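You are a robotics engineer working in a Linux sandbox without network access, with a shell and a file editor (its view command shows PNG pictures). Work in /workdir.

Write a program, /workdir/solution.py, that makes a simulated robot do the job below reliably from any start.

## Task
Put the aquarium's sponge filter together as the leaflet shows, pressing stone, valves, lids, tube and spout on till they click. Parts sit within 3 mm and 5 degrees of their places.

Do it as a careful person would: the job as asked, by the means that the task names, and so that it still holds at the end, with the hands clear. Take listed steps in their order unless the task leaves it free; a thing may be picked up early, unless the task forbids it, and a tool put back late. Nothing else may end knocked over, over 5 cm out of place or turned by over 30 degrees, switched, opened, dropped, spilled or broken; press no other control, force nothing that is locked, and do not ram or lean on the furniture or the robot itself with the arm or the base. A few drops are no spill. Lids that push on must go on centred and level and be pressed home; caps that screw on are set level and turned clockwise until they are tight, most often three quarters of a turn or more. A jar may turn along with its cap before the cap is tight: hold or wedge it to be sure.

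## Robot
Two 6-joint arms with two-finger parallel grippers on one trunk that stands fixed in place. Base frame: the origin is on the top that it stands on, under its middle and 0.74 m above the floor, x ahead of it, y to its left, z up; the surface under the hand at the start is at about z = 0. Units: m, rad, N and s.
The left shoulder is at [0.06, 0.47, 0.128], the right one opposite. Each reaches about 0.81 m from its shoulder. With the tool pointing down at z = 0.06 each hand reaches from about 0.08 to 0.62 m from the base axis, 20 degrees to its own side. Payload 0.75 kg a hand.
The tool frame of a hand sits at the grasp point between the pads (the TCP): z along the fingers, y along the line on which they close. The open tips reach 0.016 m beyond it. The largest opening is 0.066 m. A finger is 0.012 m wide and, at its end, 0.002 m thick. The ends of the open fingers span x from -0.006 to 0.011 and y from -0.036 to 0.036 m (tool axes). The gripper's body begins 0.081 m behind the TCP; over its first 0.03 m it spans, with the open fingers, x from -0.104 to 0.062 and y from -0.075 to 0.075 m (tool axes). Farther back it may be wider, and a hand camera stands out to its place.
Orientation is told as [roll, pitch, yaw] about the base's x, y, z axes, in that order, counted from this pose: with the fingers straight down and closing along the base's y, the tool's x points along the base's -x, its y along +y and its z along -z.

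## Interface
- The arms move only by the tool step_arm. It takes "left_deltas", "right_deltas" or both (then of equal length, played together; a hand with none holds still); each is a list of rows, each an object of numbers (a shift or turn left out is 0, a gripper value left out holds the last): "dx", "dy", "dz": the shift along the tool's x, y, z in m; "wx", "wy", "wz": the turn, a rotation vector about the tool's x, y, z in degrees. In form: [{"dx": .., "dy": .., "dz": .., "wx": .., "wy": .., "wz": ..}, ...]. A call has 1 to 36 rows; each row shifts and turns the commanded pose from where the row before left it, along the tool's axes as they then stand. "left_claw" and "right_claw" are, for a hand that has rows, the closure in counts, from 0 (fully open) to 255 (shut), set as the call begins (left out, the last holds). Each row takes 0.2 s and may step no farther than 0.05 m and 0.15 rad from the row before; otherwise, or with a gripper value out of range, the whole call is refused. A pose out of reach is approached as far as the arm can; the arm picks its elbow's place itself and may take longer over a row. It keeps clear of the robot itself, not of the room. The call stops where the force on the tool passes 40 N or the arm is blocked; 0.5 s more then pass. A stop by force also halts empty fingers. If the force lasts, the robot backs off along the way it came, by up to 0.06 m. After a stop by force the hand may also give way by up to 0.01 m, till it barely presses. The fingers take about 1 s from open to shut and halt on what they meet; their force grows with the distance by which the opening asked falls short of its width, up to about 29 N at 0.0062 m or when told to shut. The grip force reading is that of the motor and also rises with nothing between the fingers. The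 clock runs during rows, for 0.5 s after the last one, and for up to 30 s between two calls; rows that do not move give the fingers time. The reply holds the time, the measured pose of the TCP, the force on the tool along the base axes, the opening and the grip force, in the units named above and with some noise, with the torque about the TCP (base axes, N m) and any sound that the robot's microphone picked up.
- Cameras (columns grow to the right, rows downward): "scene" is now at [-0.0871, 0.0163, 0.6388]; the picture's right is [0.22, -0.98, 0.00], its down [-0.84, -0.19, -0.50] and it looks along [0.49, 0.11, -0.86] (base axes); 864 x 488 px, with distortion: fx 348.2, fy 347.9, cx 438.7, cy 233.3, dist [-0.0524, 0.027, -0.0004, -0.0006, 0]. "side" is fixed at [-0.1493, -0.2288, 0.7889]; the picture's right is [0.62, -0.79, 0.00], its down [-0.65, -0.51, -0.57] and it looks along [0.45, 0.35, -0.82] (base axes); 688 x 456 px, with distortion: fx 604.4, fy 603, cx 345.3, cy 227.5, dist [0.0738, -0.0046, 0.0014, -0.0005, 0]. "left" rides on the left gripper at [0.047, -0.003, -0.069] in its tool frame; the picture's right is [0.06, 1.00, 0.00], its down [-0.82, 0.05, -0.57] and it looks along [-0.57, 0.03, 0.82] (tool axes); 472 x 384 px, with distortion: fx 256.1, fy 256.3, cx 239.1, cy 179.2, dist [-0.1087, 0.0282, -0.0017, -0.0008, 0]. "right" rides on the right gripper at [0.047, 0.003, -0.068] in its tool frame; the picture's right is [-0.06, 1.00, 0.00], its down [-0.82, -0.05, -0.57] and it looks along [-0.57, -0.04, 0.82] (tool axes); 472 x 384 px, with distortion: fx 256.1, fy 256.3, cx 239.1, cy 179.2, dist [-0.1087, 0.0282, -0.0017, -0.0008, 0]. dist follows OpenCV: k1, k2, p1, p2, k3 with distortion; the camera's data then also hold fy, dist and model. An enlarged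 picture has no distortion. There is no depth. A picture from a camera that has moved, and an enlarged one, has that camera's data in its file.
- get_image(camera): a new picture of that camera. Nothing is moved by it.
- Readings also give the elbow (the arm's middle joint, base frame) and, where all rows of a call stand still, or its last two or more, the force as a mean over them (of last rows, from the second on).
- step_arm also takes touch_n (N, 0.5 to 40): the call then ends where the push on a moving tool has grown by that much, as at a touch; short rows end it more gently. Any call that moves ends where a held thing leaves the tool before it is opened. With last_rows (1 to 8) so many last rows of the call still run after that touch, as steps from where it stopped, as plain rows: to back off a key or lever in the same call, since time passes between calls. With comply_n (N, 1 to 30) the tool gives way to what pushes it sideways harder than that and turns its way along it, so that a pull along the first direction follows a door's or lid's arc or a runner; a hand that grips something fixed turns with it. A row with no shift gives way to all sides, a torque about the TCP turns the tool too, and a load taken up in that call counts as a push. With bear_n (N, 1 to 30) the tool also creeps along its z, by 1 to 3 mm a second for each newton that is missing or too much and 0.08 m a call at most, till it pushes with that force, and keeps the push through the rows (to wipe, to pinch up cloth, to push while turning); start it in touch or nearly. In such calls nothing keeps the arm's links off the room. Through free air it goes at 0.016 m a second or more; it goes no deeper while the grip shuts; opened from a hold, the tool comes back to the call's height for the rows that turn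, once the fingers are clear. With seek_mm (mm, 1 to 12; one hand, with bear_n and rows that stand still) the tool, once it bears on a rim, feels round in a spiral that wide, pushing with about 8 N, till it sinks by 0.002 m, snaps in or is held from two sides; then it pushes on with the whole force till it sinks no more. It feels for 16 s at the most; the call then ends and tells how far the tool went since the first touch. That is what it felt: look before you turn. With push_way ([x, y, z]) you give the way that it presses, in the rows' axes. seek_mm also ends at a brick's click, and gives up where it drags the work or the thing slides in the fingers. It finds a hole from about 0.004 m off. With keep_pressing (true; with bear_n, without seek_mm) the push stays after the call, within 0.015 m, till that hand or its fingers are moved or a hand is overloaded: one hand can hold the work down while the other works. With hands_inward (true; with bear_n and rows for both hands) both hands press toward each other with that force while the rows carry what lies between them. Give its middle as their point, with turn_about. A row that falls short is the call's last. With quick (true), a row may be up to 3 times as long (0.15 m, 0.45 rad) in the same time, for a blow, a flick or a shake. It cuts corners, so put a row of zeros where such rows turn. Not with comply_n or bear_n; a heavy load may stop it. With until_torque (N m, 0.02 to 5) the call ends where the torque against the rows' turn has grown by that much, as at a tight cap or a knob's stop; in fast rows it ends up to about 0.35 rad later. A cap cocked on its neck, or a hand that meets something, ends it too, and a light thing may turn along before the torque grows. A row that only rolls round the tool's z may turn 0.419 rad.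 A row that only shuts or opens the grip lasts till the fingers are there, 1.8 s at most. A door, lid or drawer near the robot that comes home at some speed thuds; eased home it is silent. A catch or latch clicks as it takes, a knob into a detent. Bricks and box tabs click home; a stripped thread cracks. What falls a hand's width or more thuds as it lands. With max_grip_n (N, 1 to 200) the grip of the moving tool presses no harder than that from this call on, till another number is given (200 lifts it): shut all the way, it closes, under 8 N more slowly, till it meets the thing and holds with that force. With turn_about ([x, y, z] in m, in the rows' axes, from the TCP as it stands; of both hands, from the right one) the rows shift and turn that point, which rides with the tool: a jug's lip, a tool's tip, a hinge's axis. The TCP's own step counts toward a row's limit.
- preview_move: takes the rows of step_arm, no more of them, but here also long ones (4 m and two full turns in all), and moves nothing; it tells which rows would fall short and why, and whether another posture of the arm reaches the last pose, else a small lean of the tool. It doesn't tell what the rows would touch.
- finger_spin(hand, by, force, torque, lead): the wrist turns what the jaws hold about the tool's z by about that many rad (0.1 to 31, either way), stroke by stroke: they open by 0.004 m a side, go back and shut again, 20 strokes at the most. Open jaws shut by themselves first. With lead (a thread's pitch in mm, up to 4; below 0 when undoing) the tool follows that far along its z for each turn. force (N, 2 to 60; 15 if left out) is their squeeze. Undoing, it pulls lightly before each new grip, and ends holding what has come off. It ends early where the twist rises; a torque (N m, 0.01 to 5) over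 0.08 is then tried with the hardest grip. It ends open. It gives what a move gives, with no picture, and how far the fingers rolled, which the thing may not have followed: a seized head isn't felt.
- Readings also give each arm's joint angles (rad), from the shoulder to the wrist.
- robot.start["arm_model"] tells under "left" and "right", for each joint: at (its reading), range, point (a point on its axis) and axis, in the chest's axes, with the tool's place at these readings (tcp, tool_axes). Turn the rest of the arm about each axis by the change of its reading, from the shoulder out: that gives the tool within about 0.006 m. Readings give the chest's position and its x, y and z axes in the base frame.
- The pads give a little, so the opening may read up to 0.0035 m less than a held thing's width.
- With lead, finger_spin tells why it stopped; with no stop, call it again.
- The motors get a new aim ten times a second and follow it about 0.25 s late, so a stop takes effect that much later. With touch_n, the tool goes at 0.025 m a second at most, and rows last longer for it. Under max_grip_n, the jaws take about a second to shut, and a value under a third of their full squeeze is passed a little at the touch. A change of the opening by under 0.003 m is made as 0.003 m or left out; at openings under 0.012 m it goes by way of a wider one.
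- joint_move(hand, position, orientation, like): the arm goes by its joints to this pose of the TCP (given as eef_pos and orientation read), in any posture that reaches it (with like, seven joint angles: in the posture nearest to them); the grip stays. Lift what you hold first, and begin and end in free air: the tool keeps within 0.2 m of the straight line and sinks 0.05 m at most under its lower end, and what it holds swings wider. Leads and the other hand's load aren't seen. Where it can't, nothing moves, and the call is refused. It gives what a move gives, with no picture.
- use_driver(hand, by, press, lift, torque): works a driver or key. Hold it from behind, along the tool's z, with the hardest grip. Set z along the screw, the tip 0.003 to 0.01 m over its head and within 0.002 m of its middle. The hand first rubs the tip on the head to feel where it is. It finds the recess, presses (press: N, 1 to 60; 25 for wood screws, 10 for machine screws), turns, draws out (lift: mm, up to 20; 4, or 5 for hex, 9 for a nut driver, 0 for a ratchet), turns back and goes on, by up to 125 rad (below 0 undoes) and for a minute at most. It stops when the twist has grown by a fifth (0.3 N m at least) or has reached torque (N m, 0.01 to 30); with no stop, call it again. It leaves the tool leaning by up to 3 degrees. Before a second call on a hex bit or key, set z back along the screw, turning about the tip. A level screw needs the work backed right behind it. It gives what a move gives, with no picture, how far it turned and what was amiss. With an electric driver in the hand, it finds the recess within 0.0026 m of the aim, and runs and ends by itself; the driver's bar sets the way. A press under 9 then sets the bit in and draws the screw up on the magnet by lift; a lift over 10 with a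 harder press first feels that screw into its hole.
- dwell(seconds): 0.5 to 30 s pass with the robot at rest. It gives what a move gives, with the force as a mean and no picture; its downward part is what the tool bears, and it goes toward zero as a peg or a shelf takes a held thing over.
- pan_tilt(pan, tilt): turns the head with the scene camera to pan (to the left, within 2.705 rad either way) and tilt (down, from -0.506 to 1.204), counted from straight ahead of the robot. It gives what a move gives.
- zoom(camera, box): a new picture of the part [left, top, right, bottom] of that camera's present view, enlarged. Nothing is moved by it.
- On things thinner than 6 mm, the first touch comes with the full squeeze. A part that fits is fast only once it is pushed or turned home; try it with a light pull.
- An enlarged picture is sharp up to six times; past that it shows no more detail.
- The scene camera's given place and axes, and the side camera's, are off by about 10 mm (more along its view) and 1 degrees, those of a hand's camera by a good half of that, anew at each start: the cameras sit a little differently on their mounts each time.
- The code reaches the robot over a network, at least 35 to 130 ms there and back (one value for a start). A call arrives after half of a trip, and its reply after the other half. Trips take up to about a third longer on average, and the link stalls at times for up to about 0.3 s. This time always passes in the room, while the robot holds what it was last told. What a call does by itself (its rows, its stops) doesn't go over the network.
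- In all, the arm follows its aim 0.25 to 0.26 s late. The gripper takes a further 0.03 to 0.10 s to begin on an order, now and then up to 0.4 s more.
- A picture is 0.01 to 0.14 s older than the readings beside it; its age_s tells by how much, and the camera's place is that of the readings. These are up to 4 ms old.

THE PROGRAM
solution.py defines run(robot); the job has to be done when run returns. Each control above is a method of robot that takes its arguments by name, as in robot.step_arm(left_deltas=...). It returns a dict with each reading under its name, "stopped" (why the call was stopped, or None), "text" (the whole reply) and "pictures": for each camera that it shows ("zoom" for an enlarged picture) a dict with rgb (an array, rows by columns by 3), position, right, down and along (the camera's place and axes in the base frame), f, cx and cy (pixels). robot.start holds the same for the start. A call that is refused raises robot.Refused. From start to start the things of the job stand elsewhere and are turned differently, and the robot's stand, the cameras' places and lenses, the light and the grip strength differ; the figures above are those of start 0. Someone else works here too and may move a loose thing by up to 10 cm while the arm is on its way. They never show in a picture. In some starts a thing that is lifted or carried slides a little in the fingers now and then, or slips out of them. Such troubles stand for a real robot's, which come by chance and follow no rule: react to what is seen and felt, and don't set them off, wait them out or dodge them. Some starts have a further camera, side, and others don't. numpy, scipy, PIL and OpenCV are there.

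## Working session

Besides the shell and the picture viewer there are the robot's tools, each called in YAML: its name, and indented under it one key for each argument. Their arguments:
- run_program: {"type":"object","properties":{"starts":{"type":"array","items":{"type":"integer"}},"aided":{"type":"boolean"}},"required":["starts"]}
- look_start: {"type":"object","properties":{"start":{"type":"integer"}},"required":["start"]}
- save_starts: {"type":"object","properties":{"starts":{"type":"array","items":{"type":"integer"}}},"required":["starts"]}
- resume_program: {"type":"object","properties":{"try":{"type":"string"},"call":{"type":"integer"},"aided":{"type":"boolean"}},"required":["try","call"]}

Start 0 reads:
t: 0.0
left_eef_pos: [0.3384, 0.0975, 0.2129]
left_orientation: [0.017, 0.014, -0.007]
left_ft_force: [-0.3, 0.2, -0.6]
left_wrist_torque: [-0.02, -0.04, 0.01]
left_finger_gap: 0.0659
left_finger_force: 0.1
left_joint angles: [0.929, 0.398, 0.0, 1.068, 0.002, 1.698, 0.92]
left_elbow: [0.163, 0.333, 0.3809]
right_eef_pos: [0.3163, -0.1563, 0.2588]
right_orientation: [-0.014, 0.014, 0.007]
right_ft_force: [0.2, 0.1, -0.1]
right_wrist_torque: [-0.05, 0.0, 0.0]
right_finger_gap: 0.0659
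right_finger_force: 0.1
right_joint angles: [0.885, 0.182, 0.0, 1.234, 0.002, 1.747, 0.878]
right_elbow: [0.1308, -0.3831, 0.412]
chest position: [0.0, 0.0, 0.1281]
chest axes: [[1.0, -0.0004, 0.0], [0.0004, 1.0, 0.0], [0.0, 0.0, 1.0]]
head pan, tilt: [0.22, 1.042]
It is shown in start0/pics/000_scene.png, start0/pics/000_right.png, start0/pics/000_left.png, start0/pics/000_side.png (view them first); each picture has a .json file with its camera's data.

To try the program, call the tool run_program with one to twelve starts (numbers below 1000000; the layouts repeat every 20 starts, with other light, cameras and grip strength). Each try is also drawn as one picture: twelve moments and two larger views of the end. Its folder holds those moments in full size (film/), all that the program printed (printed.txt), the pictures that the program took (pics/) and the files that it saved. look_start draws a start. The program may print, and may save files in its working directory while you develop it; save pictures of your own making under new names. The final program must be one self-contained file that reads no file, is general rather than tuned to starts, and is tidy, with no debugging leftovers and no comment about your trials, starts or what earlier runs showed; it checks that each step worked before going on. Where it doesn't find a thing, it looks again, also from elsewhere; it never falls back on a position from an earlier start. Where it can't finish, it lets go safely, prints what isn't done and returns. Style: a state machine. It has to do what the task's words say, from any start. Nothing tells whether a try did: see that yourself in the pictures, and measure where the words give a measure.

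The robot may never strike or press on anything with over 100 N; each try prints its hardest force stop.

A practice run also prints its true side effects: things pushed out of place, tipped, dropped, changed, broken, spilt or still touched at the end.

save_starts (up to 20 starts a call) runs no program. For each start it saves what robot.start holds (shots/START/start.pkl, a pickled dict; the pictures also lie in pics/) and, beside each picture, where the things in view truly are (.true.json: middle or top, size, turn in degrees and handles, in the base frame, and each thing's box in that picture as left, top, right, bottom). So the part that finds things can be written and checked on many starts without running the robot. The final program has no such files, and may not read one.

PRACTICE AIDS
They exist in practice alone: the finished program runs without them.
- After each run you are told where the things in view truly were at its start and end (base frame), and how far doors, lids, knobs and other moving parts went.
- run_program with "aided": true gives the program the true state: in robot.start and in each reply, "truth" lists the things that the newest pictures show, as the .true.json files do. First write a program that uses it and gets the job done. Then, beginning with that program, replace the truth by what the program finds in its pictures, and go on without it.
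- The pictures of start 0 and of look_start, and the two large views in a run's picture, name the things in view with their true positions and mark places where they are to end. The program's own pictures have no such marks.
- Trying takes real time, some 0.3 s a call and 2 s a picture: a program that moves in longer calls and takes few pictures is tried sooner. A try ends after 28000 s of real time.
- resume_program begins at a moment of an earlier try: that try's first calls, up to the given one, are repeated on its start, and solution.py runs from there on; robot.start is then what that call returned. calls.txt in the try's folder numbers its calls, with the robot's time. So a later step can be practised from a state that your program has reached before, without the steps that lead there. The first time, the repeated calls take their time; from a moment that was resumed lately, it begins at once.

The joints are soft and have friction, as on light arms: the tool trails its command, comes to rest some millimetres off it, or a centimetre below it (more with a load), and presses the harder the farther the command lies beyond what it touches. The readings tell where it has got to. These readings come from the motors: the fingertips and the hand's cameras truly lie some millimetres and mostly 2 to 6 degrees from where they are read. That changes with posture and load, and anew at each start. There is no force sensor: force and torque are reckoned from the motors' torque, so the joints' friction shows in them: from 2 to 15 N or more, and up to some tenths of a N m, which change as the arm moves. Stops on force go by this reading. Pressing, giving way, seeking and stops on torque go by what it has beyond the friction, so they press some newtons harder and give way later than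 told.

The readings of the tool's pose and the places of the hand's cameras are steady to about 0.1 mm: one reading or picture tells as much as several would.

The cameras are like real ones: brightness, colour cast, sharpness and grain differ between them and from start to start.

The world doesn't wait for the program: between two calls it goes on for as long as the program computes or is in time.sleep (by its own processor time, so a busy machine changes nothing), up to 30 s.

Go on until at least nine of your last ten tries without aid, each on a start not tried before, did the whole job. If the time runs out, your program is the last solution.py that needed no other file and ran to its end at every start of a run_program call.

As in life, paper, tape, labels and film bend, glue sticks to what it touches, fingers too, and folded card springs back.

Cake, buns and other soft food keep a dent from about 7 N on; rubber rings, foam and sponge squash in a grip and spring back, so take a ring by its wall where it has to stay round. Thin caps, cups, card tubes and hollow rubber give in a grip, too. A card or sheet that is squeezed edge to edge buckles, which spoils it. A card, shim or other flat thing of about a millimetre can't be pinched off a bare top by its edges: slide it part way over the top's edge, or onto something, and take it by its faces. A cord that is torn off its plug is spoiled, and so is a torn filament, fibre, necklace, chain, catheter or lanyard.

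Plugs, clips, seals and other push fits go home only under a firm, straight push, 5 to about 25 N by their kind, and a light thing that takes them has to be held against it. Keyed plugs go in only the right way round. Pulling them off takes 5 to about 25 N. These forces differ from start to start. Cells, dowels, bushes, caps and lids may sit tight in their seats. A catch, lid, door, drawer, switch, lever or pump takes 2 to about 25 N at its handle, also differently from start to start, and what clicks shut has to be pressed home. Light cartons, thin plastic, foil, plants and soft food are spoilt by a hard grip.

```bash
cd /workdir; ls -laR . | head -50; nproc; free -g; python3 -c "import cv2, scipy, numpy; print(cv2.__version__, scipy.__version__, numpy.__version__)"; python3 --version
```

```text
.:
total 16
drwxr-xr-x  4 agent agent 4096 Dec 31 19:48 .
drwxr-xr-x 22 root  root  4096 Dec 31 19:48 ..
drwxr-xr-x  2 agent agent 4096 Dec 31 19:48 pics
drwxr-xr-x  3 agent agent 4096 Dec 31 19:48 start0

./pics:
total 8
drwxr-xr-x 2 agent agent 4096 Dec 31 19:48 .
drwxr-xr-x 4 agent agent 4096 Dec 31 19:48 ..

./start0:
total 12
drwxr-xr-x 3 agent agent 4096 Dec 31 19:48 .
drwxr-xr-x 4 agent agent 4096 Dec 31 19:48 ..
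drwxr-xr-x 2 agent agent 4096 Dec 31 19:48 pics

./start0/pics:
total 1596
drwxr-xr-x 2 agent agent   4096 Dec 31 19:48 .
drwxr-xr-x 3 agent agent   4096 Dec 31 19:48 ..
-rw-r--r-- 1 agent agent    277 Jan  1  1970 000_left.json
-rw-r--r-- 1 agent agent 266145 Jan  1  1970 000_left.png
-rw-r--r-- 1 agent agent    278 Jan  1  1970 000_right.json
-rw-r--r-- 1 agent agent 274000 Jan  1  1970 000_right.png
-rw-r--r-- 1 agent agent    275 Jan  1  1970 000_scene.json
-rw-r--r-- 1 agent agent 551905 Jan  1  1970 000_scene.png
-rw-r--r-- 1 agent agent    276 Jan  1  1970 000_side.json
-rw-r--r-- 1 agent agent 513780 Jan  1  1970 000_side.png
2
               total        used        free      shared  buff/cache   available
Mem:               3           0           3           0           0           3
Swap:              0           0           0
4.12.0 1.16.1 2.3.5
Python 3.13.15
```

View /workdir/start0/pics/000_scene.png

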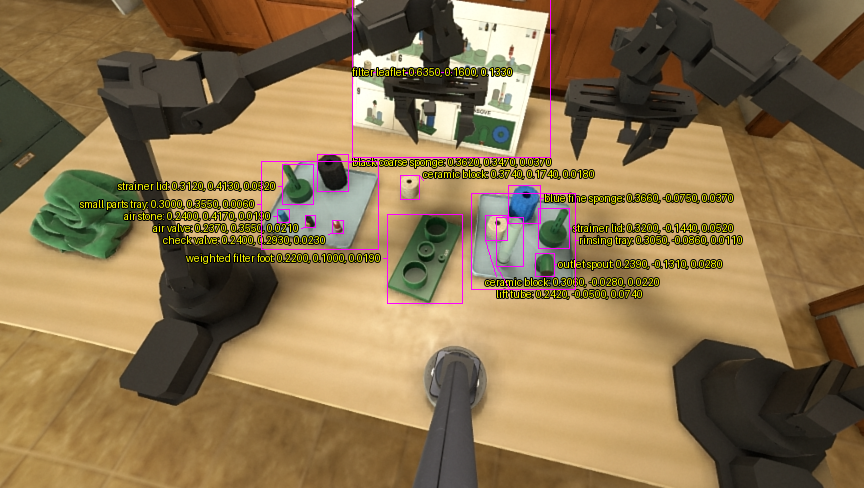

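View /workdir/start0/pics/000_side.png

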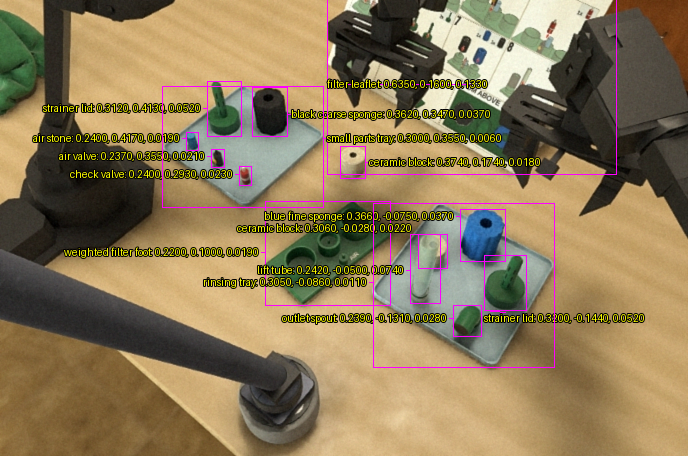

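View /workdir/start0/pics/000_left.png

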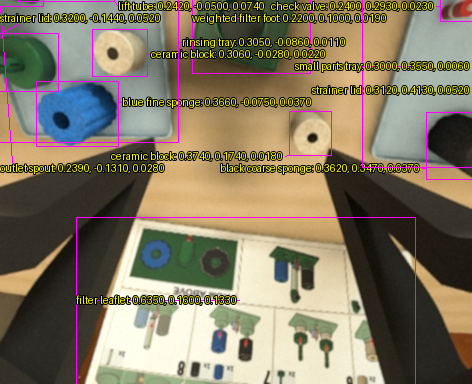

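View /workdir/start0/pics/000_right.png

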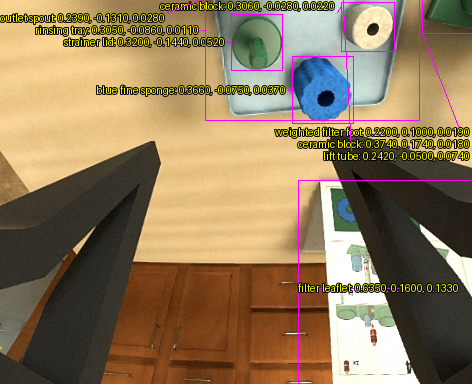

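save_starts:
  starts: [0,1,2,3,4,5,6,7,8,9,10,11,12,13,14,15,16,17,18,19]

```text
shots/0: start.pkl, pics/000_scene.true.json, pics/000_right.true.json, pics/000_left.true.json, pics/000_side.true.json
shots/1: start.pkl, pics/000_scene.true.json, pics/000_right.true.json, pics/000_left.true.json, pics/000_side.true.json
shots/2: start.pkl, pics/000_scene.true.json, pics/000_right.true.json, pics/000_left.true.json, pics/000_side.true.json
shots/3: start.pkl, pics/000_scene.true.json, pics/000_right.true.json, pics/000_left.true.json, pics/000_side.true.json
shots/4: start.pkl, pics/000_scene.true.json, pics/000_right.true.json, pics/000_left.true.json, pics/000_side.true.json
shots/5: start.pkl, pics/000_scene.true.json, pics/000_right.true.json, pics/000_left.true.json, pics/000_side.true.json
shots/6: start.pkl, pics/000_scene.true.json, pics/000_right.true.json, pics/000_left.true.json, pics/000_side.true.json
shots/7: start.pkl, pics/000_scene.true.json, pics/000_right.true.json, pics/000_left.true.json, pics/000_side.true.json
shots/8: start.pkl, pics/000_scene.true.json, pics/000_right.true.json, pics/000_left.true.json, pics/000_side.true.json
shots/9: start.pkl, pics/000_scene.true.json, pics/000_right.true.json, pics/000_left.true.json, pics/000_side.true.json
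shots/10: start.pkl, pics/000_scene.true.json, pics/000_right.true.json, pics/000_left.true.json, pics/000_side.true.json
shots/11: start.pkl, pics/000_scene.true.json, pics/000_right.true.json, pics/000_left.true.json, pics/000_side.true.json
shots/12: start.pkl, pics/000_scene.true.json, pics/000_right.true.json, pics/000_left.true.json, pics/000_side.true.json
shots/13: start.pkl, pics/000_scene.true.json, pics/000_right.true.json, pics/000_left.true.json, pics/000_side.true.json
shots/14: start.pkl, pics/000_scene.true.json, pics/000_right.true.json, pics/000_left.true.json, pics/000_side.true.json
shots/15: start.pkl, pics/000_scene.true.json, pics/000_right.true.json, pics/000_left.true.json, pics/000_side.true.json
shots/16: start.pkl, pics/000_scene.true.json, pics/000_right.true.json, pics/000_left.true.json, pics/000_side.true.json
shots/17: start.pkl, pics/000_scene.true.json, pics/000_right.true.json, pics/000_left.true.json, pics/000_side.true.json
shots/18: start.pkl, pics/000_scene.true.json, pics/000_right.true.json, pics/000_left.true.json, pics/000_side.true.json
shots/19: start.pkl, pics/000_scene.true.json, pics/000_right.true.json, pics/000_left.true.json, pics/000_side.true.json
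```

```bash
cd /workdir; cat start0/pics/*.json; ls -R shots | head -40; cat shots/0/pics/*scene.true.json; pip list 2>/dev/null
```

```text
{"position": [0.2927, 0.0931, 0.2809], "right": [-0.0514, 0.9985, 0.0191], "down": [0.8249, 0.0317, 0.5645], "along": [0.563, 0.0448, -0.8252], "f": 256.1, "cx": 239.1, "cy": 179.2, "fy": 256.3, "dist": [-0.1087, 0.0282, -0.0017, -0.0008, 0], "model": "radial", "age_s": 0.104}{"position": [0.27, -0.1531, 0.3287], "right": [0.0541, 0.9985, -0.0153], "down": [0.8251, -0.036, 0.5638], "along": [0.5623, -0.0431, -0.8257], "f": 256.1, "cx": 239.1, "cy": 179.2, "fy": 256.3, "dist": [-0.1087, 0.0282, -0.0017, -0.0008, 0], "model": "radial", "age_s": 0.101}{"position": [-0.0871, 0.0163, 0.6388], "right": [0.2179, -0.976, 0.0], "down": [-0.8425, -0.1881, -0.5047], "along": [0.4926, 0.11, -0.8633], "f": 348.2, "cx": 438.7, "cy": 233.3, "fy": 347.9, "dist": [-0.0524, 0.027, -0.0004, -0.0006, 0], "model": "radial", "age_s": 0.118}{"position": [-0.1493, -0.2288, 0.7889], "right": [0.619, -0.7854, 0.0], "down": [-0.6457, -0.509, -0.5692], "along": [0.447, 0.3523, -0.8222], "f": 604.4, "cx": 345.3, "cy": 227.5, "fy": 603.0, "dist": [0.0738, -0.0046, 0.0014, -0.0005, 0], "model": "radial", "age_s": 0.121}shots:
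0
1
10
11
12
13
14
15
16
17
18
19
2
3
4
5
6
7
8
9

shots/0:
pics
start.pkl

shots/0/pics:
000_left.json
000_left.png
000_left.true.json
000_right.json
000_right.png
000_right.true.json
000_scene.json
000_scene.png
000_scene.true.json
000_side.json
000_side.png
000_side.true.json

{"time_s": 0.0, "things": [{"name": "weighted filter foot", "centre": [0.22, 0.1, 0.019], "size": [0.18, 0.09, 0.038], "yaw": -10.0, "tilt": 0, "foot_top_z": [0.0, 0.038], "box": [387, 214, 462, 303]}, {"name": "ceramic block", "centre": [0.374, 0.174, 0.018], "size": [0.039, 0.039, 0.036], "yaw": 22.0, "tilt": 0, "foot_top_z": [0.0, 0.036], "box": [400, 175, 419, 199]}, {"name": "black coarse sponge", "centre": [0.362, 0.347, 0.037], "size": [0.052, 0.052, 0.065], "yaw": -90.0, "tilt": 0, "foot_top_z": [0.004, 0.069], "box": [317, 154, 348, 191]}, {"name": "ceramic block", "centre": [0.306, -0.028, 0.022], "size": [0.039, 0.039, 0.036], "yaw": -86.0, "tilt": 0, "foot_top_z": [0.004, 0.04], "box": [485, 215, 507, 240]}, {"name": "blue fine sponge", "centre": [0.366, -0.075, 0.037], "size": [0.052, 0.052, 0.065], "yaw": -86.0, "tilt": 0, "foot_top_z": [0.004, 0.069], "box": [508, 185, 540, 223]}, {"name": "strainer lid", "centre": [0.312, 0.413, 0.052], "size": [0.052, 0.052, 0.095], "yaw": -90.0, "tilt": 0, "foot_top_z": [0.004, 0.099], "box": [282, 164, 313, 204]}, {"name": "strainer lid", "centre": [0.32, -0.144, 0.052], "size": [0.052, 0.052, 0.095], "yaw": -86.0, "tilt": 0, "foot_top_z": [0.004, 0.099], "box": [538, 208, 569, 248]}, {"name": "air stone", "centre": [0.24, 0.417, 0.019], "size": [0.014, 0.014, 0.03], "yaw": -90.0, "tilt": 0, "foot_top_z": [0.004, 0.034], "box": [277, 209, 289, 222]}, {"name": "lift tube", "centre": [0.242, -0.05, 0.074], "size": [0.024, 0.024, 0.14], "yaw": -86.0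, "tilt": 0, "foot_top_z": [0.004, 0.144], "box": [496, 217, 523, 266]}, {"name": "outlet spout", "centre": [0.239, -0.131, 0.028], "size": [0.03, 0.047, 0.048], "yaw": -86.0, "tilt": 0, "foot_top_z": [0.004, 0.052], "box": [535, 253, 554, 276]}, {"name": "air valve", "centre": [0.237, 0.355, 0.021], "size": [0.013, 0.018, 0.034], "yaw": -90.0, "tilt": 0, "foot_top_z": [0.004, 0.038], "box": [305, 215, 315, 227]}, {"name": "check valve", "centre": [0.24, 0.293, 0.023], "size": [0.013, 0.013, 0.037], "yaw": -90.0, "tilt": 0, "foot_top_z": [0.004, 0.041], "box": [332, 220, 343, 233]}, {"name": "rinsing tray", "centre": [0.305, -0.086, 0.011], "size": [0.2, 0.2, 0.022], "yaw": -86.0, "tilt": 0, "foot_top_z": [0.0, 0.022], "box": [471, 193, 575, 289]}, {"name": "filter leaflet", "centre": [0.635, 0.16, 0.133], "size": [0.42, 0.193, 0.265], "yaw": -93.0, "tilt": 0, "foot_top_z": [0.0, 0.265], "box": [352, -13, 550, 157]}, {"name": "small parts tray", "centre": [0.3, 0.355, 0.006], "size": [0.2, 0.2, 0.012], "yaw": -90.0, "tilt": 0, "foot_top_z": [0.0, 0.012], "box": [261, 161, 378, 249]}]}
```

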